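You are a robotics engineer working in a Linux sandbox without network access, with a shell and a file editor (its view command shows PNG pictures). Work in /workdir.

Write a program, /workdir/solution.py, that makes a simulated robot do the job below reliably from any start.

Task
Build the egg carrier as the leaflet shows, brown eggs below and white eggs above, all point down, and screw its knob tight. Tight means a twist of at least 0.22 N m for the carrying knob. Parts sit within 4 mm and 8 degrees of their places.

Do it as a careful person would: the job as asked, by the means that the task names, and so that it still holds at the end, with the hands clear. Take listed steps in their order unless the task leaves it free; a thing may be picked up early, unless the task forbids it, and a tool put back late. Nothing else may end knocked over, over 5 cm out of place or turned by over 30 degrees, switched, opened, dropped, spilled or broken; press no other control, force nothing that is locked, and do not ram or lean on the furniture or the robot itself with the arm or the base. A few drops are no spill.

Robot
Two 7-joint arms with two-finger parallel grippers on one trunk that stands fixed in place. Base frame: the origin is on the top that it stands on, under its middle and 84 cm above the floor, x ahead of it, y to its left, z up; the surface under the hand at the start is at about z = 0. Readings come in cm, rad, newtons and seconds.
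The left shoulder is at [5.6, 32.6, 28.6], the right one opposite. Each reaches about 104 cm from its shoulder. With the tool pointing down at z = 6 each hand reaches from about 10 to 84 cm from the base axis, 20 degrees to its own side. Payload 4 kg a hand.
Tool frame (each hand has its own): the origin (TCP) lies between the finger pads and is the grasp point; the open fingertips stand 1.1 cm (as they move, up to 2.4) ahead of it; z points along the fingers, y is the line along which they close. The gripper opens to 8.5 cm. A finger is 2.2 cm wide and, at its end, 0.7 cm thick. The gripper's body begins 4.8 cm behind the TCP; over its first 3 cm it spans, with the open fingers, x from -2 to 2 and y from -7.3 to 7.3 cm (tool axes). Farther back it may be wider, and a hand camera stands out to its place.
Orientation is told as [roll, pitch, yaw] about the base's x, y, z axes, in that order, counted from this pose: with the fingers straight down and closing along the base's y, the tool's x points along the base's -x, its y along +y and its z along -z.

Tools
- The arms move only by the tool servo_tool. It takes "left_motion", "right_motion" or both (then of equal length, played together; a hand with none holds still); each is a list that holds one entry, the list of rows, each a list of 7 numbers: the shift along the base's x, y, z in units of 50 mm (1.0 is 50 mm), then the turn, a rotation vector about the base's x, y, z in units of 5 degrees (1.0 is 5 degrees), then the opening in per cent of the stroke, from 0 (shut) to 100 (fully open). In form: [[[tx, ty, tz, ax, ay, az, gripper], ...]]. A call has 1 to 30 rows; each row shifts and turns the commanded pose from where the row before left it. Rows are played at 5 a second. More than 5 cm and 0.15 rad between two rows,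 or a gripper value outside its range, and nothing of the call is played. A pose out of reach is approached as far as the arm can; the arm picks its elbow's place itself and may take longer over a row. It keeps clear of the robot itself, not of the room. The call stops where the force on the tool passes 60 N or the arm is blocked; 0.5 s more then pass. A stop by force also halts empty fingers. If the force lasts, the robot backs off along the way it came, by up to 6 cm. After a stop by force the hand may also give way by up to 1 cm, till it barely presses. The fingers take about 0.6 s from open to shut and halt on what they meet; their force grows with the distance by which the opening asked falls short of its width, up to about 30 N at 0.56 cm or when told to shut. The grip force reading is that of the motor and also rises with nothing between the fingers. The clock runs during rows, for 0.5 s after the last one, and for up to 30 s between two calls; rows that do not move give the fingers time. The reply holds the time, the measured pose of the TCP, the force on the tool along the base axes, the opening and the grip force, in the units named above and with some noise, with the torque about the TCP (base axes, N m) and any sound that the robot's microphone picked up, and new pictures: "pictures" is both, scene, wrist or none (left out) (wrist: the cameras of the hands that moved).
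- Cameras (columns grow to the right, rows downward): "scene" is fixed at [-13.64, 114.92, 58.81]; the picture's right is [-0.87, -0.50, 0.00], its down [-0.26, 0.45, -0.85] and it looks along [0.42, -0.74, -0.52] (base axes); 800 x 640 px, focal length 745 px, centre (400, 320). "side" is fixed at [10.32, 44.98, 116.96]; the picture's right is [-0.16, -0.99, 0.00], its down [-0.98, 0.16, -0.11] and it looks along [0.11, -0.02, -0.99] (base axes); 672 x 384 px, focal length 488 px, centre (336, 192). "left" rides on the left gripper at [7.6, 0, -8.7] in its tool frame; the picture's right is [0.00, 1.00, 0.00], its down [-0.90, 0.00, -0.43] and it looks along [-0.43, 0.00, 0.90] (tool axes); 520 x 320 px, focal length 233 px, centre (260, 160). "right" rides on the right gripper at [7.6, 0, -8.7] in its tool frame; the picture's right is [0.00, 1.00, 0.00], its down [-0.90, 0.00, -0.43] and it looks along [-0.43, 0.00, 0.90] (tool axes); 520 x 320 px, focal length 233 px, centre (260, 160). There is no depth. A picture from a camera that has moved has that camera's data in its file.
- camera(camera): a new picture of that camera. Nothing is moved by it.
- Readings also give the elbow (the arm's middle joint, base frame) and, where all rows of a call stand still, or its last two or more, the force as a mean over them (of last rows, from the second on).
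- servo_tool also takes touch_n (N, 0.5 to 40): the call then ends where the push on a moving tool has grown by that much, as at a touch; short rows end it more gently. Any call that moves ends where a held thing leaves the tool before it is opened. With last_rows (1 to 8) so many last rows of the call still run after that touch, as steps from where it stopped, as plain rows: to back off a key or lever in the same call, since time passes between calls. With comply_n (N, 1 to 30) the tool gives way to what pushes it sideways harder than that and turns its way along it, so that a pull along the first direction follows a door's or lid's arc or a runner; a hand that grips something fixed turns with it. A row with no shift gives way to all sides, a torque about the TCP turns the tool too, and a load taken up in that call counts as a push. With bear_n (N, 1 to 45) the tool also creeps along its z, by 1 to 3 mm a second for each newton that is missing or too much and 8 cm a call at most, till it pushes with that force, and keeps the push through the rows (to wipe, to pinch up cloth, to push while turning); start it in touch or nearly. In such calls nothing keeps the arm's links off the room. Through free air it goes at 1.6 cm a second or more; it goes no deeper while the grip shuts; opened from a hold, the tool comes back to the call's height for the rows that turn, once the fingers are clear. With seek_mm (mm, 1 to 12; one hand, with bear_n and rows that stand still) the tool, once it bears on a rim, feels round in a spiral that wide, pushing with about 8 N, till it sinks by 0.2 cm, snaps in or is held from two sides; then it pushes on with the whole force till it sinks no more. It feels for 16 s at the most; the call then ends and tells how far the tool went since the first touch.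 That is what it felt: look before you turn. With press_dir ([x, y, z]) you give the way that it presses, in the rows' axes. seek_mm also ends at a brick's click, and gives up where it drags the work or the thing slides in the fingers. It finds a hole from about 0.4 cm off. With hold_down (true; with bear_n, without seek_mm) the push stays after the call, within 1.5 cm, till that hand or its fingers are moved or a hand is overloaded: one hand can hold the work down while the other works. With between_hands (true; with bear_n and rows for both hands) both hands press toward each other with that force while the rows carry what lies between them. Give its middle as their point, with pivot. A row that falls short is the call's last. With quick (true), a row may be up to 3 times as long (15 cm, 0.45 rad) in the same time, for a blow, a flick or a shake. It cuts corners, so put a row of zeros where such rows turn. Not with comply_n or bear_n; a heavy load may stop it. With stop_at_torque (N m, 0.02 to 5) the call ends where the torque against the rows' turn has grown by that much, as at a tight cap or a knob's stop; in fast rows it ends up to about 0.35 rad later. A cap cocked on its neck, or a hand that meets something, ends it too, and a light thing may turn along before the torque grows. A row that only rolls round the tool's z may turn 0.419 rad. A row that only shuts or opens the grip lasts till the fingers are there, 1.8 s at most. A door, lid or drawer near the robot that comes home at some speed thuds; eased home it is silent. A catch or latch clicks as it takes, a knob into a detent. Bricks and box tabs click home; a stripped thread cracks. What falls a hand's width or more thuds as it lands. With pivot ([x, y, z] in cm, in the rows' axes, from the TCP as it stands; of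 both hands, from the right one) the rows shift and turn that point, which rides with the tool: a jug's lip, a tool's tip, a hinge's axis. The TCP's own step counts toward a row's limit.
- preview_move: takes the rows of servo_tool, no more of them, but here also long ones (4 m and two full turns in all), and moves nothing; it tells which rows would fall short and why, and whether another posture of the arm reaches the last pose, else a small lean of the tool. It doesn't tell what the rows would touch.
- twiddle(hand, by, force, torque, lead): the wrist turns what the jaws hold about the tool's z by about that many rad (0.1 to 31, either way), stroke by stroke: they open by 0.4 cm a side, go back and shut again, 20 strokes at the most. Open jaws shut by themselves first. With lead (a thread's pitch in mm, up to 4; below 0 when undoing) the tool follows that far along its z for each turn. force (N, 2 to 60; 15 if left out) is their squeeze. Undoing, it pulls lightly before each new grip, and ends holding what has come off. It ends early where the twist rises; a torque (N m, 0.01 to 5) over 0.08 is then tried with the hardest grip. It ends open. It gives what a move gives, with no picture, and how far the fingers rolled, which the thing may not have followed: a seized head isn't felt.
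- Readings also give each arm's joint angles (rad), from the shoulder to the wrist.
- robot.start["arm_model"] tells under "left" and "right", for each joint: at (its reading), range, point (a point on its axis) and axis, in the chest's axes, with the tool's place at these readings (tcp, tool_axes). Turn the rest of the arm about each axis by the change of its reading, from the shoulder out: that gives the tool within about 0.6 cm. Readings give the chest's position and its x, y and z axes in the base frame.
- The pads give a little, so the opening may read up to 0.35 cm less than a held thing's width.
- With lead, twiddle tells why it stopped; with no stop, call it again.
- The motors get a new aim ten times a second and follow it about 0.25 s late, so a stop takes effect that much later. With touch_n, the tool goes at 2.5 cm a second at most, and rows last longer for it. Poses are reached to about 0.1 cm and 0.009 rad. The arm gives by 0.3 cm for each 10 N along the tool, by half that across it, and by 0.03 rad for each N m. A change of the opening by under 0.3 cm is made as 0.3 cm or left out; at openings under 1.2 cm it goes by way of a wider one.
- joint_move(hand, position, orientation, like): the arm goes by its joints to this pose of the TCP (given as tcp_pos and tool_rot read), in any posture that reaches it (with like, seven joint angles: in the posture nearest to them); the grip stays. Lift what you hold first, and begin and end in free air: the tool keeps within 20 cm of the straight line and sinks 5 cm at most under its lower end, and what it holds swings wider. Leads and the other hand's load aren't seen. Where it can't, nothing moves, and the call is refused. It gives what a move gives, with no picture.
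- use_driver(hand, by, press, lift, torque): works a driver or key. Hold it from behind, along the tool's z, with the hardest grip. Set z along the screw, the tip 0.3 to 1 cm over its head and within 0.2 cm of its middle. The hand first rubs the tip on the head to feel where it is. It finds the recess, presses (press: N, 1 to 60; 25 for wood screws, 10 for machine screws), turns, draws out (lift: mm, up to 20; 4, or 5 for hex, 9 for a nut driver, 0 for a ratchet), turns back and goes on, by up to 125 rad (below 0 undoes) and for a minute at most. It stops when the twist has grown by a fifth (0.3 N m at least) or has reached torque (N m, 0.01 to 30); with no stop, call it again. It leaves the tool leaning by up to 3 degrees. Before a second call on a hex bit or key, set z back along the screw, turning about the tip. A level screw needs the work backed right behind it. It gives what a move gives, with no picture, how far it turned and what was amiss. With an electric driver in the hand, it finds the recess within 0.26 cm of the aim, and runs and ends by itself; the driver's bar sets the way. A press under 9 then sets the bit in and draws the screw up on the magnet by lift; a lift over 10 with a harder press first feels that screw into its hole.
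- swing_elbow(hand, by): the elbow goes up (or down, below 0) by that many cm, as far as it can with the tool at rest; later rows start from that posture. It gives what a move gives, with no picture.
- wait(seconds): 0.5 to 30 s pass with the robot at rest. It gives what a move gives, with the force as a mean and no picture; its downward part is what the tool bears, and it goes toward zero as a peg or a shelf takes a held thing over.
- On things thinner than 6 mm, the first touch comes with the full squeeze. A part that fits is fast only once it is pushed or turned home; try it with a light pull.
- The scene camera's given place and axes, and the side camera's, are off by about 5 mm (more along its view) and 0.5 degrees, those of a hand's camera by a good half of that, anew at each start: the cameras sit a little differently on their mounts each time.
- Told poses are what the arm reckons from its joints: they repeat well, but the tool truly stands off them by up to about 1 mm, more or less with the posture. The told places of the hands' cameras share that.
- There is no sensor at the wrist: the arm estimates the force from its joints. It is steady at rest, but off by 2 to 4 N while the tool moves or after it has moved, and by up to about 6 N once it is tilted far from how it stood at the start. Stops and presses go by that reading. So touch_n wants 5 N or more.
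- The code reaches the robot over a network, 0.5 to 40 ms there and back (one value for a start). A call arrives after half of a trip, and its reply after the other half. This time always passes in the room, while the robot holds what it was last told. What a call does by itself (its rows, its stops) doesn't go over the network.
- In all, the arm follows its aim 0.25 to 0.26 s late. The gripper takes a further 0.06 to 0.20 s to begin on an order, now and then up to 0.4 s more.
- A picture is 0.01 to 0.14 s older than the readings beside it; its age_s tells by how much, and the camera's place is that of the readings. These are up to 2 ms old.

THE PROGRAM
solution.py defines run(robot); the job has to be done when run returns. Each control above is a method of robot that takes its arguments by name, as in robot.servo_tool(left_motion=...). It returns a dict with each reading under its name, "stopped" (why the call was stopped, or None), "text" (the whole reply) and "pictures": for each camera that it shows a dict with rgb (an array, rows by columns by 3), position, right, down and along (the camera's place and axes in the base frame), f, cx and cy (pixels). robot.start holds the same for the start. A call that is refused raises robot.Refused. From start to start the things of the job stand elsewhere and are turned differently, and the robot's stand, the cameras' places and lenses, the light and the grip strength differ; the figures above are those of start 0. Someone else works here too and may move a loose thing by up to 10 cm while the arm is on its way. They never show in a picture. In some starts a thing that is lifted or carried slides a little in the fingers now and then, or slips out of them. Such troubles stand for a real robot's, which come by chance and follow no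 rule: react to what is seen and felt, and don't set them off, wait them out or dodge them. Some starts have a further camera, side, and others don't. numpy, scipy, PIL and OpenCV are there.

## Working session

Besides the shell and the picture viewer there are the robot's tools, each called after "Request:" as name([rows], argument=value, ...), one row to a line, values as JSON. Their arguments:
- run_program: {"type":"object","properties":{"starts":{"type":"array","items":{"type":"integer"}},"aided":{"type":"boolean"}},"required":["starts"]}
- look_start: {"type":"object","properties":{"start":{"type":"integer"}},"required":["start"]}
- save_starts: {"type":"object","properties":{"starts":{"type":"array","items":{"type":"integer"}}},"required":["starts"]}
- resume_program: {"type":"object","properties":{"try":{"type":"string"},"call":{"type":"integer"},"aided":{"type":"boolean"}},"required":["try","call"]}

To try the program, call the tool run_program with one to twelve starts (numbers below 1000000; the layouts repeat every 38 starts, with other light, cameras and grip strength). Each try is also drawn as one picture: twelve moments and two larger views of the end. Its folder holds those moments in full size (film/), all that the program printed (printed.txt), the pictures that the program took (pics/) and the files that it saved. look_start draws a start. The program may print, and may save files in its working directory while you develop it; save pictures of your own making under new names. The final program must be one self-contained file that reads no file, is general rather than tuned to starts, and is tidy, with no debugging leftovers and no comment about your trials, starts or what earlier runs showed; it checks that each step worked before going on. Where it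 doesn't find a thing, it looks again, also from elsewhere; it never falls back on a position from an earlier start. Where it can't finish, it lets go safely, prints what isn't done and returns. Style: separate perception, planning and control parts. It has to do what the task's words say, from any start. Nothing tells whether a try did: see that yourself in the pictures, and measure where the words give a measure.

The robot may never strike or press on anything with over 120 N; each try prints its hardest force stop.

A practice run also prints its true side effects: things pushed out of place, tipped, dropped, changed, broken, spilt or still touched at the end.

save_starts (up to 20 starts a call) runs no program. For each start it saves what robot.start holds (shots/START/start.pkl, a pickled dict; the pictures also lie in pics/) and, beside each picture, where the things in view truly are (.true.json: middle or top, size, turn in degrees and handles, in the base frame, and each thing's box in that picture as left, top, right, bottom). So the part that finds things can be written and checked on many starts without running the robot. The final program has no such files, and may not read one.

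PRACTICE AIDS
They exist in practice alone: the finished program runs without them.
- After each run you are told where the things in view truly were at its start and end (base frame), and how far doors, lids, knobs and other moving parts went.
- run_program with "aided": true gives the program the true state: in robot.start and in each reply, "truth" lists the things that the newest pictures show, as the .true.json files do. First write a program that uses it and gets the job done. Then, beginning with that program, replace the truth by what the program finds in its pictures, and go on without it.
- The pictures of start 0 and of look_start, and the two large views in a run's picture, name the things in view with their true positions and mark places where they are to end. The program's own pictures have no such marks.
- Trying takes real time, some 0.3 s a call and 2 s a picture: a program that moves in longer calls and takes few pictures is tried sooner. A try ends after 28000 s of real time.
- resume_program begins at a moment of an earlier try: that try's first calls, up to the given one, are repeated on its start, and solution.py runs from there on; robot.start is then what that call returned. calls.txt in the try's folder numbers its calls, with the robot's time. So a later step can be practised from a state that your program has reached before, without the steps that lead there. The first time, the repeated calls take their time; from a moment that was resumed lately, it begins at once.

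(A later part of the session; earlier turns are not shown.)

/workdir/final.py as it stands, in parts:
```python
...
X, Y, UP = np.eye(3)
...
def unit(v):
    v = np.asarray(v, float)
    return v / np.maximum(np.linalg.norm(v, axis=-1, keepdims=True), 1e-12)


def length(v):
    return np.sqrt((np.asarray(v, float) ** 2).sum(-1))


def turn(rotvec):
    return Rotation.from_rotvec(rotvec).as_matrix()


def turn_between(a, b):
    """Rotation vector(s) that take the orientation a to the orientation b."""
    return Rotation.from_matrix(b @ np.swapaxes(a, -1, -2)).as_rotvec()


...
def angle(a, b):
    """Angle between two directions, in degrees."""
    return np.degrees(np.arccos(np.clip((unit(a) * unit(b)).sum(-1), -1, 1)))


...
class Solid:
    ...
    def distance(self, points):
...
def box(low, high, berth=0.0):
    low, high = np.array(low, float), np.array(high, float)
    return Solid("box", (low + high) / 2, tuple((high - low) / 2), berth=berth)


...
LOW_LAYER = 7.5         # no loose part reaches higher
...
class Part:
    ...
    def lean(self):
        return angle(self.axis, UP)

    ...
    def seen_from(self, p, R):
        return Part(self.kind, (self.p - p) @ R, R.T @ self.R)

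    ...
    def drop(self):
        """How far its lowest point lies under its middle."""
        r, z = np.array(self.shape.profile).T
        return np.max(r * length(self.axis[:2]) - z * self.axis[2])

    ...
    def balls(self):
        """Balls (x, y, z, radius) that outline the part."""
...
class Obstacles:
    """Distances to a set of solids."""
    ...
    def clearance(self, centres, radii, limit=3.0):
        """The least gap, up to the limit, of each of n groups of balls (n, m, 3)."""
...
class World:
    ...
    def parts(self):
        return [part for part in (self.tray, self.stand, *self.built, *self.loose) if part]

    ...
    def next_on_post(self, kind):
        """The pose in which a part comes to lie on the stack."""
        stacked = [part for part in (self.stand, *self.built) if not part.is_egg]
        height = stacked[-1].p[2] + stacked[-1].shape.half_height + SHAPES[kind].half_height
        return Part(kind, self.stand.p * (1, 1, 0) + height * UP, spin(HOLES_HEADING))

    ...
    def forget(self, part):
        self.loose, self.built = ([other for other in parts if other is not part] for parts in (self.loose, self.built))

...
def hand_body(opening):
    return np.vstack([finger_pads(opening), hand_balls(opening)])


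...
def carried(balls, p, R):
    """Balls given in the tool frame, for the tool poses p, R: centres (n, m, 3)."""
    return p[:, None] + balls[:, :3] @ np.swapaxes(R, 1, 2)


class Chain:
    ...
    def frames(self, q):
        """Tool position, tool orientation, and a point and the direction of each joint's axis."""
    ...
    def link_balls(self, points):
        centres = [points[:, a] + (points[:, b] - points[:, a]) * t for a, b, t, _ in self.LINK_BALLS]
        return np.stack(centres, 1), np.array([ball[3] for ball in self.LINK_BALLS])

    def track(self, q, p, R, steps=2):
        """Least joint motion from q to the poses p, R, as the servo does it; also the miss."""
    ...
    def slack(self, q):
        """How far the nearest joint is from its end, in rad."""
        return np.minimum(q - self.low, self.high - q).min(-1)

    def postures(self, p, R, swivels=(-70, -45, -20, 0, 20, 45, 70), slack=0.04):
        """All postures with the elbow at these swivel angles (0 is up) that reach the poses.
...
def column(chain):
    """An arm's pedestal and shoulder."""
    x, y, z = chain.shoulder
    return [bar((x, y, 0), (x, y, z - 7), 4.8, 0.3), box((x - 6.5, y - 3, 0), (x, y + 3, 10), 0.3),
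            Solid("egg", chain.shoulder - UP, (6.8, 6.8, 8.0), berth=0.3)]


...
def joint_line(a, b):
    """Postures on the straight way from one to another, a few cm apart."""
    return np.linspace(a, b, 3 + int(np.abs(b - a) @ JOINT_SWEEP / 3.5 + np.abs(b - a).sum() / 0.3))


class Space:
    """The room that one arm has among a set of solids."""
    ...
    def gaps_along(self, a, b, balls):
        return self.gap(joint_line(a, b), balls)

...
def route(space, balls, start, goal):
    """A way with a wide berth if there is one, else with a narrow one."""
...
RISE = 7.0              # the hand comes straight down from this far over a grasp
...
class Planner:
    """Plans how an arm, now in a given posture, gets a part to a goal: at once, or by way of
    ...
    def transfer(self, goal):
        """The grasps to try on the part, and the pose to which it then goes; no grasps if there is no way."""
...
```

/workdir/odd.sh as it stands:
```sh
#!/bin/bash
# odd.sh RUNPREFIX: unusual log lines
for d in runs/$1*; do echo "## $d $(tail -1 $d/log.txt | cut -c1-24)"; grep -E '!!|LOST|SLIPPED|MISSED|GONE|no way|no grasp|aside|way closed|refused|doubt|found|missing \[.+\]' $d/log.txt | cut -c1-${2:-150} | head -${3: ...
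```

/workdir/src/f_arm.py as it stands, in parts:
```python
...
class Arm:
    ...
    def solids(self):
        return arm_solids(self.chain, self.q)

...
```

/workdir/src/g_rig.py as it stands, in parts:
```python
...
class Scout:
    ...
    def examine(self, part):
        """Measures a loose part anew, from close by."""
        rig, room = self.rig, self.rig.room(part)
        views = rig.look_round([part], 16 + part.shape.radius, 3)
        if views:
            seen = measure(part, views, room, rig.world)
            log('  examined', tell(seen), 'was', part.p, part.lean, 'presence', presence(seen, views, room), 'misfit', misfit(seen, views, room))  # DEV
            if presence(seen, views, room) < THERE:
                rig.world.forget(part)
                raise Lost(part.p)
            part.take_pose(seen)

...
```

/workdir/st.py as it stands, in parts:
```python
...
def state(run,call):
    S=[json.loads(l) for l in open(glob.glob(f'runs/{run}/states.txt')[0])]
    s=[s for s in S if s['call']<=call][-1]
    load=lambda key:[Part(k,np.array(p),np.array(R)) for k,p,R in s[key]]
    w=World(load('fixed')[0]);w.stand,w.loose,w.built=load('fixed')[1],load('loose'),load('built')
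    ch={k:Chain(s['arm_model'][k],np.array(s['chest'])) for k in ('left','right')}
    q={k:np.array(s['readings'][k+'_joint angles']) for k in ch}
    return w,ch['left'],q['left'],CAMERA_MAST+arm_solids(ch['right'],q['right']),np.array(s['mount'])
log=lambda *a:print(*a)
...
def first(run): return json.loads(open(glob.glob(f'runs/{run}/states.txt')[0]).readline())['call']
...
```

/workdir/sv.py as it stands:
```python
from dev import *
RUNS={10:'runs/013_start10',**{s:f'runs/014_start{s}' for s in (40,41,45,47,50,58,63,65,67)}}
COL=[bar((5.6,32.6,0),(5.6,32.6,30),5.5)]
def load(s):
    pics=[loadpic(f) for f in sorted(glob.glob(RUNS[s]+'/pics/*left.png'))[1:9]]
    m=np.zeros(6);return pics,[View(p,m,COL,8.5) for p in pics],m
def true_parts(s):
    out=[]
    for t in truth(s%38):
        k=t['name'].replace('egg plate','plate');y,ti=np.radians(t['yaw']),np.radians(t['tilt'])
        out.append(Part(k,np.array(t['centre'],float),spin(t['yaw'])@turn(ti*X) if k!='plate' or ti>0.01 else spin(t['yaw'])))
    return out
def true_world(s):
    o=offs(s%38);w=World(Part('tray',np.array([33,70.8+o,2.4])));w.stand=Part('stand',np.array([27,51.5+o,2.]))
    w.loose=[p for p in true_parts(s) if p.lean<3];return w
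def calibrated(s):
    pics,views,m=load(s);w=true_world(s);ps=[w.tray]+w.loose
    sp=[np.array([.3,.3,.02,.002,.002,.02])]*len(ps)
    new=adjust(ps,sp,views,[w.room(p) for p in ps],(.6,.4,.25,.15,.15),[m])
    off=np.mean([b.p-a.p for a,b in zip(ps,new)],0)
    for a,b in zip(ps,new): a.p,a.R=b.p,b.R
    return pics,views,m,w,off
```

```bash
cd /workdir; ./odd.sh 021 130 60 | grep -v refused | grep -E "^##|PRESS|leant|MISSED|aside|no grasp|no way|closed|GONE" | awk '/^##/{n=0} n++<9' | cut -c1-110; grep -h "went since" runs/021*/log.txt | cut -c1-100 | wc -l
```

```text
## runs/021_start114 [490 p124 t1184 c126]   
[62 p18 t185 c48]   no way 4 [ 0.34  0.07  0.44  1.71  0.58  1.68 -0.76] [0.97 0.75 0.   1.77 0.6  1.26 0.48]
## runs/021_start115 [528 p131 t1209 c114]   
## runs/021_start116 [205 p71 t524 c77] found
[85 p28 t235 c47]   MISSED 0.0
[99 p33 t267 c51]   MISSED 0.0
[113 p38 t302 c54]   MISSED 0.0
[127 p43 t334 c58]   MISSED 0.0
[141 p48 t368 c61]   MISSED 0.0
[155 p53 t401 c65]   MISSED 0.0
[169 p58 t434 c68]   MISSED 0.0
[183 p63 t467 c72]   MISSED 0.0
## runs/021_start121 [528 p136 t1283 c128]   
[33 p12 t124 c35]   MISSED 0.0
## runs/021_start123 [557 p146 t1241 c117]   
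[503 p131 t959 c109]   aside knob [32.09 14.93  3.2 ] lean 0.1
## runs/021_start124 [727 p195 t1708 c204]   
[50 p18 t173 c60]   no way None [-0.25  1.41 -1.78  2.24  0.84  1.41  1.15] [ 1.13  0.59  0.    1.91  0.5   1.
[435 p115 t942 c146]   MISSED 5.2
## runs/021_start126 [570 p150 t1326 c131]   
## runs/021_start128 [455 p133 t988 c98] foun
[305 p78 t619 c69]   GONE white egg [36.06 50.86  4.59] lean 0.1 (err [ 0.36  0.26 -0.01] true 0) 0.19
[337 p86 t696 c74]   GONE white egg [36.05 56.89  4.57] lean 0.1 (err [ 0.35  0.39 -0.03] true 0) 0.19
[337 p86 t696 c74]   GONE white egg [42.06 56.91  4.57] lean 0.1 (err [ 0.36  0.41 -0.03] true 0) 0.14
[345 p90 t721 c77]   GONE white egg [42.07 50.86  4.57] lean 0.1 (err [ 0.37  0.36 -0.03] true 0) 0.19
[357 p95 t761 c79]   MISSED 5.24
[370 p100 t791 c82]   MISSED 5.24
[383 p105 t822 c85]   MISSED 5.24
[396 p110 t852 c87]   MISSED 5.24
## runs/021_start131 [513 p128 t1216 c121]   
[33 p12 t117 c39]   MISSED 3.27
[370 p94 t777 c96]   !!PRESS hardest press of base, trunk or arm so far: 63 N
[370 p94 t777 c96]   !!TEXT the left forearm leant on something, up to 66 N
[370 p94 t777 c96]   no way 2 [-0.99  0.47 -1.15  2.16  0.83  1.18  0.17] [-1.58  0.38 -1.36  2.16 -0.02  0.95
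[371 p94 t778 c97]   !!TEXT the left forearm leant on something, up to 16 N
[483 p120 t985 c118]   no way 3 [-1.56 -1.51 -0.9   1.62 -0.96  1.66  2.4 ] [-1.95 -1.04 -0.81  2.1  -0.6   1.
## runs/021_start134 [501 p127 t1206 c119]   
[33 p12 t120 c34]   MISSED 3.23
[155 p41 t334 c50]   !!PRESS hardest press of base, trunk or arm so far: 32 N
[155 p41 t334 c50]   !!TEXT the left wrist leant on something, up to 50 N
[155 p41 t334 c50]   no way 4 [-1.16  0.42 -0.68  1.94  0.4   1.12 -0.71] [-1.35  0.43 -1.19  2.26  0.61  0.93
## runs/021_start143 [348 p109 t860 c124] fou
[161 p53 t399 c66]   !!TEXT the left forearm leant on something, up to 6 N
[229 p68 t539 c82]   !!PRESS hardest press of base, trunk or arm so far: 41 N
[229 p68 t539 c82]   !!TEXT the left forearm leant on something, up to 48 N
[229 p68 t539 c82]   no way 4 [ 0.25  1.38 -1.86  2.16  0.31  1.47  1.24] [ 1.35  0.91  0.    1.37  0.49  1.56
[241 p71 t578 c87]   !!TEXT the left forearm leant on something, up to 41 N
[241 p71 t578 c87]   no way 1 [ 1.18  0.5   0.67  1.72 -0.19  1.54  0.28] [ 1.19 -0.3   0.98  2.19 -0.31  1.03
[242 p71 t580 c87]   !!TEXT the left forearm leant on something, up to 9 N
[284 p86 t700 c100]   no way 4 [ 2.72  0.03  0.23  1.9   0.41  0.36 -0.34] [ 2.58  1.18  1.39  1.19 -0.36  1.4
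## runs/021_start146 [473 p118 t1129 c101]   
[87 p22 t233 c44]   no way 3 [-0.49  0.25 -1.05  2.28  0.37  1.2  -1.89] [-1.84 -1.19 -1.53  2.26 -0.45  1.14 
[308 p76 t624 c74]   MISSED 5.24
15
```

```bash
cd /workdir; cat > near.py <<'E'
from st import *
def nearest(run,call,q,width=5.0,n=4):
    w,ch,_,fx,m=state(run,call);q=np.array(q,float)
    p,R,pts,_=ch.frames(q);c,r=ch.link_balls(pts);hb=hand_body(width)
    C=np.vstack([c[0],carried(hb,p,R)[0]]);rad=np.hstack([r,hb[:,3]]);out=[]
    for tag,S in (('room',w.solids()),('fix',fx),('own',column(ch))):
        for k,s in enumerate(S):
            d=s.distance(C)-rad
            if tag=='own': d[:7]=9
            i=d.argmin();out.append((round(d[i],2),tag,k,s.form,s.p.round(1),'ball',i,C[i].round(1)))
    print(run,call,'tcp',p[0],'elbow',pts[0,3],'wrist',pts[0,5],'origin',w.kitchen.origin)
    for o in sorted(out,key=lambda o:o[0])[:n]: print('   ',*o)
if __name__=='__main__':
    for run in sys.argv[1:]:
        L=open(f'runs/{run}/log.txt').read().split('\n')
        for i,l in enumerate(L):
            if 'no way' in l and ('blocked' in L[i-1] or '60' in L[i-1].split('|')[-1] or 'passed' in L[i-1]):
                print(L[i-1][:230]);qs=re.findall(r'\[([-\d\. ]+)\]',l)[-2:]
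                nearest(run,int(l[1:].split()[0]),qs[0].split(),n=3)
E
python near.py 021_start131 021_start134 021_start143 021_start114; grep -B3 "no way" runs/021_start114/log.txt | cut -c1-250
```

```text
[370 p94 t777 c96]     arm [32.04 47.41 17.56] [ 0.46 13.08 -3.78] F [-2.5, 2.0, 1.7] T [-0.31 -0.44  0.12] w 4.29 | stopped (left hand): the arm was blocked (forearm on something outside); the commanded pose is now the measured o
021_start131 370 tcp [31.83 47.37 17.5 ] elbow [15.39 49.   66.37] wrist [36.14 36.66 46.22] origin [27.03 31.43  0.  ]
    -1.1 room 13 box [56.4 49.2 93.2] ball 9 [36.1 36.7 46.2]
    7.15 room 32 drum [27.  31.4 11.1] ball 54 [29.9 45.2 14.7]
    8.38 room 21 drum [27.  31.4 20. ] ball 101 [29.  40.4 23.7]
[155 p41 t334 c50]     arm [28.54 55.46 17.51] [-13.48  18.99  -6.7 ] F [0.9, -0.3, 0.2] T [ 0.24  0.17 -0.12] w 4.29 | stopped (left hand): the arm was blocked; the commanded pose is now the measured one 
021_start134 155 tcp [28.68 55.23 17.55] elbow [12.08 48.68 67.17] wrist [35.76 55.6  47.68] origin [27.15 51.48  0.  ]
    -0.61 room 13 box [56.5 69.2 93.2] ball 9 [35.8 55.6 47.7]
    2.47 room 20 drum [27.1 51.5 10.9] ball 34 [29.6 52.9 15.2]
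    3.08 room 21 drum [27.1 51.5 20.1] ball 68 [31.1 52.6 20.8]
[229 p68 t539 c82]     arm [ 2.18 20.55 24.01] [ 18.15  -6.17 -19.84] F [-1.8, -0.6, -2.6] T [ 0.55  0.07 -0.31] w 4.12 | stopped (left hand): the arm was blocked (forearm on something outside); the commanded pose is now the measu
021_start143 229 tcp [ 2.09 20.53 24.18] elbow [46.23 24.1  37.16] wrist [21.98  4.65 41.78] origin [27.01 31.63  0.  ]
    1.5 room 14 box [ 57.3 -30.9  92.8] ball 5 [40.9 19.8 38.2]
    1.97 room 15 box [63.5 21.6 41.5] ball 4 [46.2 24.1 37.2]
    2.19 own 2 egg [ 6.  33.  27.6] ball 89 [ 6.5 23.2 26.8]
[241 p71 t578 c87]     arm [27.71 13.62 22.36] [-1.3  -4.75 -6.82] F [-1.1, -1.1, -1.8] T [ 0.52  0.11 -0.14] w 4.0 | stopped (left hand): the arm was blocked; the commanded pose is now the measured one 
021_start143 241 tcp [27.69 13.49 22.46] elbow [14.42 14.27 65.33] wrist [39.22  3.4  49.35] origin [27.01 31.63  0.  ]
    -2.42 room 14 box [ 57.3 -30.9  92.8] ball 9 [39.2  3.4 49.3]
    9.0 own 0 drum [ 6.  33.  10.8] ball 0 [ 8.9 27.5 39.6]
    9.0 own 1 box [ 2.7 33.   5. ] ball 0 [ 8.9 27.5 39.6]
[62 p18 t185 c48]     arm [29.97 51.8  40.31] [ 30.79  39.14 -34.62] F [-0.2, 1.5, 0.9] T [-0.27 -0.05  0.07] w 2.81 | stopped (left hand): the force on the tool passed its limit at 65 N (the readings are from after the stop); the
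021_start114 62 tcp [29.74 51.72 40.14] elbow [ 9.24 32.49 70.52] wrist [39.93 35.07 64.17] origin [27.01 51.46  0.  ]
    -3.12 room 14 box [ 57.3 -11.   92.8] ball 9 [39.9 35.1 64.2]
    -1.83 room 13 box [56.4 69.2 93.2] ball 137 [40.6 45.9 50.8]
    9.0 own 0 drum [ 6.  33.  10.8] ball 0 [ 7.1 33.2 41.1]
[60 p18 t176 c48]   options [4.44]
[60 p18 t176 c48]   take plate [38.53 16.4   2.49] lean 0.1 yaw 30.1 (err [ 0.03 -0.1  -0.01] true 0 yaw 30.0) 4 to goal
[62 p18 t185 c48]     arm [29.97 51.8  40.31] [ 30.79  39.14 -34.62] F [-0.2, 1.5, 0.9] T [-0.27 -0.05  0.07] w 2.81 | stopped (left hand): the force on the tool passed its limit at 65 N (the readings are from after the stop); the commanded pose is  
[62 p18 t185 c48]   no way 4 [ 0.34  0.07  0.44  1.71  0.58  1.68 -0.76] [0.97 0.75 0.   1.77 0.6  1.26 0.48]
```

```bash
cd /workdir; cat > t24.py <<'E'
from near import *
def space_of(w,ch,fx):
    o=w.kitchen.origin;return Space(ch,w.solids()+fx+[box(o+(-35,-70,-5),o+(45,33,LOW_LAYER))])
run='021_start114';w,ch,q,fx,m=state(run,60);sp=space_of(w,ch,fx)
goal=np.array([0.97,0.75,0.,1.77,0.6,1.26,0.48]);stop=np.array([0.34,0.07,0.44,1.71,0.58,1.68,-0.76])
part=[p for p in w.loose if p.kind=='plate' and abs(p.p[1]-16.4)<1][0]
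g,_=Planner(w,ch,q,fx,part).transfer(w.next_on_post('plate'));print(g[0].q)
way=route(sp,hand_body(2.81),q,g[0].q);print(q)
a=q
for b in way:
    L=joint_line(a,b);d=np.abs(L-stop).max(1);print(b,ch.frames(b)[0][0],'min gap',sp.gaps_along(a,b,hand_body(2.81)).min().round(2),'closest',d.min().round(2),L[d.argmin()]-stop);a=b
E
python t24.py; sed -n 59,66p runs/021_start114/calls.txt; ls runs/021_start114
```

```text
[0.97 0.75 0.   1.77 0.6  1.26 0.48]
[-1.25  0.27  0.09  1.95 -0.5   1.42 -0.64]
[-0.15 -0.2   0.28  1.64 -0.01  1.55 -0.7 ] [31.53 44.92 43.26] min gap 2.4 closest 0.59 [-0.49 -0.27 -0.16 -0.07 -0.59 -0.13  0.06]
[ 0.52 -0.67  0.25  1.46 -1.19  1.8  -0.48] [-0.82 12.66 74.93] min gap 2.4 closest 0.59 [-0.49 -0.27 -0.16 -0.07 -0.59 -0.13  0.06]
[ 0.84  0.51 -0.14  1.86  0.39  1.3   0.32] [30.75 15.92 16.99] min gap 2.71 closest 0.78 [ 0.38 -0.   -0.43  0.   -0.78 -0.19  0.78]
[0.97 0.75 0.   1.77 0.6  1.26 0.48] [38.25 15.37 11.89] min gap 1.92 closest 1.08 [ 0.5   0.44 -0.58  0.15 -0.19 -0.38  1.08]
59 175.9 s servo_tool
60 175.9 s camera
61 181.3 s joint_move
62 185.4 s joint_move
63 189.9 s joint_move
64 193.0 s joint_move
65 196.0 s joint_move
66 197.7 s joint_move
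calls.txt
film
film.png
log.txt
pics
printed.txt
snaps.txt
solution.py
states.txt
```

```bash
cd /workdir; cat > t25.py <<'E'
from near import *
def feats(ch,fx,a,b):
    L=np.linspace(a,b,60);p,R,pts,_=ch.frames(L)
    d=unit(p[-1]-p[0]);t=np.clip((p-p[0])@d,0,length(p[-1]-p[0]));dev=length(p-p[0]-t[:,None]*d).max()
    sink=min(p[0,2],p[-1,2])-p[:,2].min();lean=angle(R[:,:,2],-UP)
    c,r=ch.link_balls(pts);hb=hand_body(8.5);H=carried(hb,p,R)
    own=Obstacles([replace(s,berth=0) for s in column(ch)]);mast=Obstacles([replace(s,berth=0) for s in fx[:3]]);oth=Obstacles([replace(s,berth=0) for s in fx[3:]])
    g=lambda o,k=0:min(o.clearance(H,hb[:,3],30.).min(),o.clearance(c[:,k:],r[k:],30.).min())
    up=(length(H[:,:,None]-c[:,None,:5])-hb[:,3:]-r[:5]).min();fore=(length(H[:,-20:,None]-c[:,None,5:8])-hb[-20:,3:]-r[5:8]).min()
    return np.array([dev,sink,lean.max(),g(own,7),g(mast),g(oth),up,fore,ch.slack(L).min(),np.abs(a-b).max(),p[:,2].min()])
if __name__=='__main__':
  print('dev sink lean own mast other upper fore slack maxdq minz')
  w,ch,q,fx,m=state('021_start114',60)
  print(feats(ch,fx,np.array([-0.15,-0.2,0.28,1.64,-0.01,1.55,-0.7]),np.array([0.52,-0.67,0.25,1.46,-1.19,1.8,-0.48])).round(1),'SUBST')
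  for d in sorted(glob.glob('runs/021*')):
    run=d[5:];w,ch,q,fx,m=state(run,9999)
    for l in open(d+'/log.txt'):
        if 'refused' in l:
            a,b=[np.array(x.split(),float) for x in re.findall(r'\[([-\d\. ]+)\]',l)[-2:]]
            print(feats(ch,fx,a,b).round(1),run[-3:],l.split()[0],l.split()[5])
E
python t25.py
```

```text
dev sink lean own mast other upper fore slack maxdq minz
[14.2  0.  74.1 20.5 14.7 30.  18.7  2.1  0.2  1.2 43.2] SUBST
[15.5  0.  30.6 10.8  6.2 21.  10.8  3.5  0.4  2.  13.3] 115 [161 2
[ 4.4  0.  22.8 13.3 20.  30.  14.7  5.9  0.3  1.5 13.4] 115 [290 2
[16.6  0.  40.  11.  26.2 30.  10.   6.   0.1  1.4 11.7] 115 [385 2
[ 4.7  0.  39.8 20.1 30.  30.  17.5  6.4  0.3  0.7 11.7] 115 [385 1
[29.9  0.  39.1 11.1 17.8 20.2 10.   6.   0.1  2.4 22.9] 115 [388 2
[13.2  0.  80.1 17.  15.8 30.  15.9  2.1  0.2  1.1 40.8] 121 [69 2
[ 7.   0.  45.1  8.8 22.8 30.  11.1  3.8  0.5  1.3 26. ] 121 [81 2
[ 2.7  0.  60.1  3.1  6.6 17.4  6.6  2.6  0.2  1.4 12.3] 121 [454 2
[ 3.6  0.  45.4  4.7 20.8 30.   6.2  3.7  0.3  1.8 18. ] 123 [260 2
[ 1.   0.  45.4  7.2 25.4 30.  11.7  4.4  0.4  0.8 23.7] 123 [261 1
[ 3.2  1.2 52.5 16.  18.3 29.3 14.2  5.   0.2  1.5 16.7] 124 [52 2
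[ 0.3  0.  28.3  2.9 30.  30.   2.2  2.   0.2  0.4 21.5] 126 [334 2
[ 0.1  0.  28.3  2.9 30.  30.   2.2  2.   0.2  0.2 23.8] 126 [335 1
[ 0.1  0.  28.3  2.9 30.  30.   2.2  2.   0.2  0.1 24.9] 126 [336 0
[ 1.   0.  74.5 13.4  6.9 22.6 10.7  3.3  0.2  1.5 12.2] 126 [536 2
[ 3.   0.  55.5  5.3 23.  30.   7.3  2.8  0.3  0.8 28.5] 126 [539 2
[16.5  0.  37.9  6.1 14.  30.  10.6  2.9  0.2  1.8 13.4] 128 [149 2
[ 4.6  0.  28.9  4.1  5.  17.2  7.2  2.9  0.4  1.8 14.3] 128 [243 2
[ 1.7  0.  48.1 19.   4.1 10.2 12.6  1.5  0.1  1.9 12. ] 128 [265 2
[10.7  0.  39.2  4.1  3.9 28.5  2.7  3.4  0.3  1.  14.7] 131 [182 2
[ 0.7  0.  16.4  8.8 15.8 30.  12.3  5.3  0.3  0.8 20.3] 131 [408 2
[ 3.6  0.1 49.2 24.9  2.  10.4 16.6  2.2  0.3  0.6 23.1] 131 [481 2
[ 0.9  0.  49.2 24.9  2.  10.3 16.6  2.2  0.3  0.4 25. ] 131 [482 1
[ 0.3  0.  49.2 24.9  2.  10.3 16.6  2.2  0.3  0.3 26.5] 131 [483 0
[19.   0.6 61.8 22.5 17.8 30.  14.7  1.5  0.1  2.4 57.3] 134 [362 2
[23.5  0.7 53.5 15.4 30.  30.  11.5  1.4  0.1  2.3 14. ] 134 [424 2
[ 8.   0.  37.1 24.6 30.  30.  20.7  5.9  0.4  1.1 13.8] 134 [424 1
[ 0.   0.  46.2  1.9 13.9 30.   3.3  2.5  0.2  0.2 12. ] 143 [219 2
[ 0.   0.  46.2  1.9 13.7 30.   3.3  2.5  0.2  0.1 12. ] 143 [220 1
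[ 0.   0.  46.2  1.9 13.9 30.   3.3  2.5  0.2  0.1 12. ] 143 [221 0
[ 1.6  0.  30.4 12.9 13.5 30.  13.3  3.7  0.3  2.1 22. ] 143 [242 2
[ 7.6  0.  74.7 15.   5.1 29.8 12.7  4.9  0.2  0.6 46.7] 143 [281 2
[20.5  0.  61.2 15.9 14.6 30.  13.4  5.6  0.2  3.8 11.3] 146 [34 2
[ 4.1  0.  61.8 15.9 26.8 30.  13.4  6.4  0.2  1.9 20.1] 146 [35 1
[ 4.5  0.  45.   1.7 12.  18.5  8.9  5.   0.2  2.8 14.6] 146 [82 2
[ 0.3  0.  44.1  1.7 20.2 30.   8.8  5.   0.2  1.4 16.2] 146 [82 1
[ 0.2  0.  25.6  2.7 21.5 30.   8.8  5.   0.2  0.7 19. ] 146 [83 0
[ 0.6  0.  45.   3.  11.2 18.5  9.1  5.   0.2  1.3 14.6] 146 [85 1
[ 0.3  0.  25.2  2.9 12.6 30.   9.1  5.   0.2  0.6 18.8] 146 [85 0
[ 4.   0.  45.   0.9  4.1 18.5  8.2  4.7  0.3  1.4 14.6] 146 [87 0
[ 4.   0.  45.   0.9  4.1 18.5  8.2  4.7  0.3  1.4 14.6] 146 [87 2
[10.1  0.  46.5 14.5 18.1 19.9 14.7  4.4  0.5  1.6 19.3] 146 [206 2
```

```bash
cd /workdir; cat exp/jm.py | cut -c1-220 | head -50; ls -la runs/017_start0; grep -ih "refus" runs/017_*/printed.txt runs/017_*/log.txt runs/0*/printed.txt 2>/dev/null| cut -c1-300 | sort | uniq -c | sort -rn | head -8
```

```text
def run(robot):
    rig = Rig(robot); arm = rig.arm
    eggs = [t for t in robot.start['truth'] if 'egg' in t['name']]
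    o = Scout(rig)._first_sight()
    rig.world = w = World(o); w.stand = Part('stand', w.kitchen.origin + 2 * UP)
    rig.rest(rig.idle)
    rng = np.random.default_rng(int(o.p[1] * 100))
    f = open('moves.txt', 'w')
    for n in range(70):
        sp = rig.space(arm)
        for _ in range(50):
            p = np.array([[rng.uniform(12, 52), w.kitchen.origin[1] + rng.uniform(-60, 30), rng.uniform(11, 28)]])
            R = tool_axes(np.array([rng.uniform(0, 360)]), np.array([rng.uniform(-60, 60)]))
            _, q = arm.chain.postures(p, R, swivels=(-75, -50, -25, 0, 25, 50, 75), slack=0.05)
            q = q[sp.gap(q, arm.body()) > 1.5] if len(q) else q
            if len(q):
                q = q[np.argmin(joint_distance(q, arm.q) + rng.uniform(0, 1.5, len(q)))]
                way = Router(sp, arm.body(), arm.q, q, 2.2).way(120)
                if way: break
        for stop in way:
            (p,), (R,), _, _ = arm.chain.frames(stop); q0, t0 = arm.q, CLOCK[0]
            c0 = time.process_time()
            try:
                t0 = robot.camera(camera='left').get('time_s') if 0 else robot.wait(seconds=0.5)['time_s']
                reply = robot.joint_move(hand='left', position=p.tolist(), like=stop.tolist(), orientation=Rotation.from_matrix(R @ TOOL_DOWN).as_euler("xyz").tolist())
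                arm._note(reply, (p, R)); text = reply['text'] if n < 2 else str(reply['stopped'])
            except robot.Refused as e:
                text = 'REFUSED ' + str(e)
            print(json.dumps(dict(a=q0.tolist(), b=stop.tolist(), c=arm.q.tolist(), dt=CLOCK[0] - t0, text=text)), file=f, flush=True)
            if text.startswith('REF') or np.abs(arm.q - stop).max() > 0.1: break
total 1672
drwxr-xr-x  4 agent agent    4096 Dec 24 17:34 .
drwxr-xr-x 51 agent agent    4096 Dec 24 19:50 ..
-rw-r--r--  1 agent agent    5394 Jan  1  1970 calls.txt
drwxr-xr-x  2 agent agent    4096 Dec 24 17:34 film
-rw-r--r--  1 agent agent 1514757 Jan  1  1970 film.png
-rw-r--r--  1 agent agent     133 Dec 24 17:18 log.txt
-rw-r--r--  1 agent agent   46052 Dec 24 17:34 moves.txt
drwxr-xr-x  2 agent agent    4096 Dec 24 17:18 pics
-rw-r--r--  1 agent agent       0 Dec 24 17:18 printed.txt
-rw-r--r--  1 agent agent  111849 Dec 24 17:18 solution.py
      3 REFUSED it found no way there; nothing moved
```

```bash
cd /workdir; cat > t26.py <<'E'
from t25 import *
log=lambda *a:None
def space_of(w,ch,fx):
    o=w.kitchen.origin;return Space(ch,w.solids()+fx+[box(o+(-35,-70,-5),o+(45,33,LOW_LAYER))])
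for run,call in (('021_start131',370),('021_start134',155),('021_start143',229)):
    w,ch,q,fx,m=state(run,call);S=[json.loads(l) for l in open(f'runs/{run}/snaps.txt')];s=[s for s in S if s['call']<call][-1]
    l=[l for l in open(f'runs/{run}/log.txt') if l.startswith(f'[{call} ') and 'no way' in l][0]
    stop,goal=[np.array(x.split(),float) for x in re.findall(r'\[([-\d\. ]+)\]',l)[-2:]]
    p,R=np.array(s['p']),np.array(s['R']);part=min(w.loose,key=lambda e:length(e.p-p));w.forget(part)
    rise=max(RISE,LOW_LAYER+1-part.p[2]+part.drop());q=np.array(s['q'])[None]
    for t in np.linspace(0,1,8): q,_=ch.track(q,(p+t*rise*UP)[None],R[None])
    body=np.vstack([hand_body(4.28),part.seen_from(p,R).balls()]);sp=space_of(w,ch,fx);a=q[0];print(run,s['call'],a,'stop',stop)
    for b in route(sp,body,a,goal):
        L=np.linspace(a,b,200);d=np.abs(L-stop).max(1);print('  ',b,ch.frames(b)[0][0],'gap',sp.gaps_along(a,b,body).min().round(2),'closest',d.min().round(2),L[d.argmin()]-stop,'\n      ',feats(ch,fx,a,b).round(1));a=b
    os.system(f'sed -n {call-4},{call+1}p runs/{run}/calls.txt | tr "\\n" ";"');print()
E
python t26.py
```

```text
366 766.1 s camera;367 767.0 s servo_tool;368 768.6 s servo_tool;369 770.8 s joint_move;370 776.8 s joint_move;371 778.4 s joint_move;151 326.0 s servo_tool;152 327.5 s servo_tool;153 328.8 s joint_move;154 330.2 s joint_move;155 333.8 s joint_move;156 337.4 s joint_move;225 529.5 s servo_tool;226 529.5 s camera;227 530.6 s servo_tool;228 532.4 s servo_tool;229 539.2 s joint_move;230 544.3 s joint_move;021_start131 366 [-1.54  0.79 -1.38  2.25  1.26  0.65  2.5 ] stop [-0.99  0.47 -1.15  2.16  0.83  1.18  0.17]
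   [-1.84  0.71 -1.59  2.23  1.01  0.75  2.02] [36.54 53.83 18.24] gap 1.27 closest 1.85 [-0.85  0.24 -0.44  0.07  0.18 -0.43  1.85] 
       [ 0.4  0.  22.6 17.3 30.  30.  15.8  6.1  0.3  0.5 13.4]
   [-1.58  0.38 -1.36  2.16 -0.02  0.95 -1.43] [31.69 34.5  21.27] gap 1.8 closest 0.66 [-0.66  0.   -0.27  0.02 -0.56 -0.29 -0.65] 
       [ 2.6  0.7 22.4 11.5 30.  30.  15.3  5.6  0.3  3.4 17.5]

021_start134 150 [-1.11  0.56 -0.02  1.73 -0.15  0.9  -1.17] stop [-1.16  0.42 -0.68  1.94  0.4   1.12 -0.71]
   [-1.27  0.5  -0.13  1.73 -0.1   0.96 -1.09] [26.78 71.27 15.77] gap 1.21 closest 0.55 [-0.11  0.08  0.55 -0.21 -0.5  -0.16 -0.38] 
       [ 0.   0.   8.5 30.  30.  30.  22.4  5.6  0.8  0.2 13.1]
   [-1.46  0.39 -0.36  2.01 -0.11  0.82 -0.86] [24.83 62.38 14.88] gap 3.0 closest 0.5 [-0.15  0.06  0.5  -0.15 -0.5  -0.19 -0.33] 
       [ 0.   0.  12.6 22.5 30.  30.  19.4  5.6  0.5  0.3 14.9]
   [-1.28  0.08 -1.6   2.32  1.02  0.65 -0.07] [42.08 36.07 24.22] gap 2.27 closest 0.32 [-0.27 -0.08  0.12  0.12 -0.32 -0.32 -0.02] 
       [ 2.2  0.  35.6 17.3 28.3 30.  14.   5.9  0.2  1.2 14.9]
   [-1.35  0.43 -1.19  2.26  0.61  0.93  0.27] [27.14 45.99 14.73] gap 1.28 closest 0.77 [-0.15 -0.2  -0.77  0.36  0.46 -0.36  0.77] 
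       [ 2.9  0.  35.6 12.7 28.3 30.  13.8  5.6  0.2  0.4 14.7]

021_start143 226 [-0.25  1.47 -1.68  2.28  0.62  1.65  1.25] stop [ 0.25  1.38 -1.86  2.16  0.31  1.47  1.24]
   [ 0.8   1.57 -2.1   2.41  0.91  0.62  0.76] [-21.39  16.79  32.59] gap -0.25 closest 0.35 [-0.35  0.11  0.12  0.14  0.35  0.03 -0.06] 
       [11.1  0.3 75.6  1.1  1.6 28.2  3.5  2.7  0.1  1.  12.7]
   [ 1.15  0.64 -1.37  2.34  0.52  0.83  0.09] [-9.68 18.81 12.94] gap 0.67 closest 0.76 [ 0.7  -0.2   0.07  0.22  0.43 -0.76 -0.76] 
       [ 5.8  0.  75.6 11.2  2.2 27.  11.3  5.9  0.1  0.9 12.9]
   [ 1.59 -0.02 -0.53  2.26 -0.01  1.03 -0.66] [-4.63 16.7  20.47] gap 0.76 closest 1.15 [ 0.9  -0.74  0.49  0.18  0.21 -0.64 -1.15] 
       [ 3.2  0.1 15.5  8.2  2.7 29.9 11.7  5.3  0.2  0.8 12.9]
   [ 1.18 -0.31 -0.11  1.54  0.74  1.68 -1.43] [30.82 18.59 57.01] gap 0.37 closest 1.9 [ 1.34 -1.4   1.33  0.1  -0.32 -0.44 -1.9 ] 
       [11.5  0.  44.8  8.5  1.9 24.9 12.7  2.5  0.3  0.8 20.5]
   [ 1.35  0.91  0.    1.37  0.49  1.56 -2.55] [28.72 -2.43 12.99] gap 0.99 closest 2.67 [ 0.93 -1.69  1.75 -0.62  0.43  0.21 -2.67] 
       [ 7.7  0.  47.4 28.3 11.4  4.4 19.4  2.5  0.4  1.2 13. ]
```

```bash
cd /workdir; cat > t27.py <<'E'
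from t25 import *
A=lambda s:np.array(s.split(),float)
cases=[('021_start114',A('-0.15 -0.2 0.28 1.64 -0.01 1.55 -0.7'),A('0.52 -0.67 0.25 1.46 -1.19 1.8 -0.48'),A('0.34 0.07 0.44 1.71 0.58 1.68 -0.76')),
('021_start131',A('-1.84 0.71 -1.59 2.23 1.01 0.75 2.02'),A('-1.58 0.38 -1.36 2.16 -0.02 0.95 -1.43'),A('-0.99 0.47 -1.15 2.16 0.83 1.18 0.17')),
('021_start134',A('-1.46 0.39 -0.36 2.01 -0.11 0.82 -0.86'),A('-1.28 0.08 -1.6 2.32 1.02 0.65 -0.07'),A('-1.16 0.42 -0.68 1.94 0.4 1.12 -0.71')),
('021_start143',A('-0.25 1.47 -1.68 2.28 0.62 1.65 1.25'),A('0.8 1.57 -2.1 2.41 0.91 0.62 0.76'),A('0.25 1.38 -1.86 2.16 0.31 1.47 1.24'))]
for run,a,b,stop in cases:
    w,ch,q,fx,m=state(run,200);p,R,_,_=ch.frames(b)
    _,Q=ch.postures(p,R,swivels=np.arange(-180,180,4),slack=-0.01)
    t=np.clip(((stop-a)*(Q-a)).sum(1)/((Q-a)**2).sum(1),0,1);res=length(a+t[:,None]*(Q-a)-stop);k=res.argmin()
    print(run,'asked',b,'best on manifold',Q[k],'t',t[k].round(2),'residual',res[k].round(2),'\n   stop-a',stop-a,' b-a',b-a)
print(ch.low,ch.high)
M=[json.loads(l) for f in glob.glob('runs/017*/moves.txt') for l in open(f)];M=[m for m in M if not m['text'].startswith('REF')]
a,b,c=(np.array([m[k] for m in M]) for k in 'abc');dt=np.array([m['dt'] for m in M]);d=np.abs(b-a)
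r=dt-2.9*d.max(1)-.65
print(len(M),np.percentile(r,[0,5,25,50,75,95,100]),np.percentile(np.abs(c-b).max(1),[50,90,99,100]))
for k in np.argsort(-r)[:8]: print(dt[k].round(1),r[k].round(1),b[k]-a[k],np.abs(c-b)[k].max().round(2),feats(ch,fx,a[k],b[k]).round(1))
E
python t27.py
```

```text
021_start114 asked [ 0.52 -0.67  0.25  1.46 -1.19  1.8  -0.48] best on manifold [ 3.02 -0.59 -0.28  1.44  1.16  1.75 -2.22] t 0.15 residual 0.62 
   stop-a [ 0.49  0.27  0.16  0.07  0.59  0.13 -0.06]  b-a [ 0.67 -0.47 -0.03 -0.18 -1.18  0.25  0.22]
021_start131 asked [-1.58  0.38 -1.36  2.16 -0.02  0.95 -1.43] best on manifold [ 2.03 -1.53  0.68  2.2   0.86  1.83 -3.03] t 0.28 residual 0.69 
   stop-a [ 0.85 -0.24  0.44 -0.07 -0.18  0.43 -1.85]  b-a [ 0.26 -0.33  0.23 -0.07 -1.03  0.2  -3.45]
021_start134 asked [-1.28  0.08 -1.6   2.32  1.02  0.65 -0.07] best on manifold [-0.85  0.82 -1.92  2.32  1.34  1.61 -0.54] t 0.29 residual 0.29 
   stop-a [ 0.3   0.03 -0.32 -0.07  0.51  0.3   0.15]  b-a [ 0.18 -0.31 -1.24  0.31  1.13 -0.17  0.79]
021_start143 asked [ 0.8   1.57 -2.1   2.41  0.91  0.62  0.76] best on manifold [ 0.65  1.28 -1.83  2.41  0.19  0.4   1.57] t 0.3 residual 0.42 
   stop-a [ 0.5  -0.09 -0.18 -0.12 -0.31 -0.18 -0.01]  b-a [ 1.05  0.1  -0.42  0.13  0.29 -1.03 -0.49]
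[-3.05 -2.2  -3.05  0.03 -3.05 -2.04 -3.05] [3.05 2.2  3.05 2.53 3.05 2.04 3.05]
255 [-0.84 -0.35 -0.12 -0.01  0.05  0.17  0.91] [0.03 0.08 0.16 0.18]
3.7 0.9 [ 0.23  0.64  0.15  0.1  -0.07  0.1   0.74] 0.04 [ 0.4  0.  39.1  9.1 16.2 30.  10.6  4.6  0.3  0.7 22.5]
8.4 0.8 [-1.29  0.29 -0.36 -0.21  2.21 -2.38 -0.72] 0.01 [18.   0.2 71.6 30.  30.  30.  21.2  4.2  0.7  2.4 23.2]
7.4 0.8 [ 0.39  0.31  0.98 -0.02  2.05  1.92  1.75] 0.03 [21.9  0.3 35.9 10.  29.  30.  11.8  4.8  0.1  2.1 14.7]
1.9 0.8 [ 0.14 -0.14  0.09  0.01  0.07 -0.16  0.08] 0.07 [ 0.2  0.  14.2 30.  30.  30.  20.7  3.7  0.5  0.2 11. ]
1.9 0.7 [ 0.17  0.18 -0.1  -0.06 -0.07 -0.01  0.05] 0.05 [ 0.7  0.  44.6 30.  30.  30.  19.1  2.3  0.3  0.2 62.4]
3.3 0.5 [ 0.59  0.73  0.54  0.7  -0.51 -0.17  0.57] 0.07 [ 5.7  0.  40.3 20.1 12.3 19.6 17.9  2.3  0.3  0.7 30. ]
8.8 0.4 [-0.7   0.58 -0.46 -0.94 -2.54  2.67  1.36] 0.02 [27.5  1.6 48.6 12.5 28.5 30.  10.5  2.   0.1  2.7 18.1]
6.6 0.2 [ 0.67  0.62  0.85 -0.59  1.97  1.36  0.43] 0.1 [18.   0.  53.2 16.8 12.5 15.5 14.1  4.9  0.2  2.  16.8]
```

```bash
cd /workdir; cat > t28.py <<'E'
from t25 import *
def roomgaps(w,ch,a,b,width=5):
    L=np.linspace(a,b,40);p,R,pts,_=ch.frames(L);c,r=ch.link_balls(pts);hb=hand_body(width);H=carried(hb,p,R);k=w.kitchen
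    out=[]
    for S in ([k.mat,k.counter],k.walls,k.clutter+[k.leaflet],[s for x in w.parts() for s in x.solids()]):
        o=Obstacles([replace(s,berth=0) for s in S]);g=np.minimum(o.clearance(H,hb[:,3],30.),o.clearance(c,r,30.));out.append(g.min())
    Rs=turn(np.linspace(0,1,40)[:,None]*turn_between(R[0],R[-1]))@R[0]
    return np.array(out+[np.degrees(length(turn_between(R,Rs))).max(),length(p[-1]-p[0]),np.degrees(length(turn_between(R[0],R[-1]))),angle(R[:,:,2],-UP).max()-angle(R[[0,-1],:,2],-UP).max()])
print('floor walls clutter parts | rotdev dist rot overlean')
for d in sorted(glob.glob('runs/021*')):
    run=d[5:];held=False
    for l in open(d+'/log.txt'):
        held='gripped' in l or held and not('built' in l or 'SLIPP' in l or 'examined' in l or 'PLACE' in l)
        if 'refused' in l:
            call=int(l[1:].split()[0]);w,ch,q,fx,m=state(run,max(call,first(run)))
            a,b=[np.array(x.split(),float) for x in re.findall(r'\[([-\d\. ]+)\]',l)[-2:]];f=feats(ch,fx,a,b)
            if f[0]<15 and f[3:7].min()>4.2: print(roomgaps(w,ch,a,b).round(0),'HELD' if held else '',run[-3:],call,l.split()[5],a,b)
M=[json.loads(l) for f in glob.glob('runs/017*/moves.txt') for l in open(f)]
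for m in M:
    if m['text'].startswith('REF'): print(np.array(m['a']),np.array(m['b']),feats(ch,fx,np.array(m['a']),np.array(m['b'])).round(1))
E
python t28.py
```

```text
floor walls clutter parts | rotdev dist rot overlean
[10.  4. 10.  2.  3. 22. 84.  0.] HELD 115 290 2 [-1.29  0.52 -0.92  2.2   0.19  0.39  0.85] [-1.48 -0.23 -1.46  2.23 -0.37  0.85 -0.67]
[ 9.  6.  1.  5.  4. 33. 36.  0.] HELD 115 385 1 [-1.44  1.2  -1.42  2.08 -1.53 -0.62  2.69] [-1.94  0.51 -0.81  2.25 -1.11  0.09  2.13]
[ 30.   4.  30.  20.   5.  55. 103.   0.]  121 69 2 [-0.3  -0.18  0.27  1.74 -0.27  1.57 -0.61] [ 0.4  -0.62  0.25  1.54 -1.35  1.81 -0.42]
[ 22.   7.  28.   3.  19.  27. 133.   0.] HELD 121 81 2 [ 0.7  -0.09  0.26  2.03  0.02  1.43 -0.57] [ 0.77 -1.07  1.37  2.05  0.3   1.17 -1.89]
[ 13.   4.  28.   3.  18.  20. 120.   0.] HELD 123 260 2 [-2.22 -0.97 -1.32  2.27 -0.43  1.45  0.68] [-2.37  0.44 -1.14  2.09 -0.4   1.13 -1.08]
[20. 12. 28.  3.  4. 11. 67.  0.] HELD 123 261 1 [-2.27 -0.24 -1.24  2.18 -0.39  1.28 -0.24] [-2.37  0.44 -1.14  2.09 -0.4   1.13 -1.08]
[13.  3. 16. 13. 16. 16. 57.  0.] HELD 124 52 2 [-1.14  0.6  -1.63  2.37  0.81  0.05  0.19] [ 0.34  0.54 -1.02  1.94  0.85  1.1  -1.17]
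[ 8.  4.  3.  5. 14. 42. 88.  0.] HELD 126 536 2 [ 1.62  0.89  1.16  1.77 -1.11  0.76 -2.65] [ 1.8  -0.13  1.64  2.32 -1.05  1.54 -1.19]
[24.  4. 30.  6.  6. 22. 27.  0.] HELD 126 539 2 [ 1.33 -0.18  1.57  2.22 -0.66  1.47 -0.92] [ 0.56  0.23  1.52  2.04 -0.28  1.64 -0.36]
[16.  6. 23.  3.  4.  5. 62.  0.] HELD 131 408 2 [-1.25  0.43 -1.67  2.27  0.26  0.78 -1.2 ] [-1.29 -0.32 -1.59  2.18 -0.08  1.04 -1.82]
[ 9.  8.  7.  7. 10. 27. 74.  0.] HELD 134 424 1 [-0.96  0.48 -0.07  2.1   1.6  -0.32 -0.83] [-1.32  0.57 -0.4   1.81  0.78  0.81 -0.77]
[ 18.   2.  25.  11.  20.  11. 121.   0.]  143 242 2 [ 1.23  0.42  0.61  1.8  -0.22  1.45 -0.01] [ 1.6  -0.57  1.07  2.19  0.05  0.96 -2.13]
[27. 10. 30. 17.  1. 45. 73.  0.]  143 281 2 [ 1.54 -0.84  0.21  2.35 -0.76  0.75 -0.51] [ 2.05 -1.16 -0.22  2.36 -1.31  1.18 -0.35]
[15.  5.  4. 12.  8. 21. 82.  0.] HELD 146 35 1 [ 0.17  0.41 -0.37  2.34  0.23 -0.64  0.03] [-0.68  0.16 -0.77  2.38  2.1  -0.36 -0.14]
[ 15.   3.   7.  13.  14.  33. 180.   0.] HELD 146 206 2 [ 0.83  0.62 -0.59  1.9   1.28  1.25  0.67] [-0.26 -0.47 -0.2   2.02 -0.33  1.27 -0.09]
[ 1.41 -0.73  1.59  2.33  1.74  1.4  -2.15] [ 0.8   0.65  1.08  2.43  1.06  1.39 -0.06] [ 5.7  0.  99.8 12.3 25.3 30.   9.4  3.8  0.1  2.1 23.9]
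[ 1.24 -0.37  1.97  1.95  1.29  1.34  0.29] [1.53 0.82 1.66 2.43 1.06 1.21 0.72] [  5.2   0.  102.   11.   10.6  25.1  10.    4.1   0.1   1.2  33.6]
```

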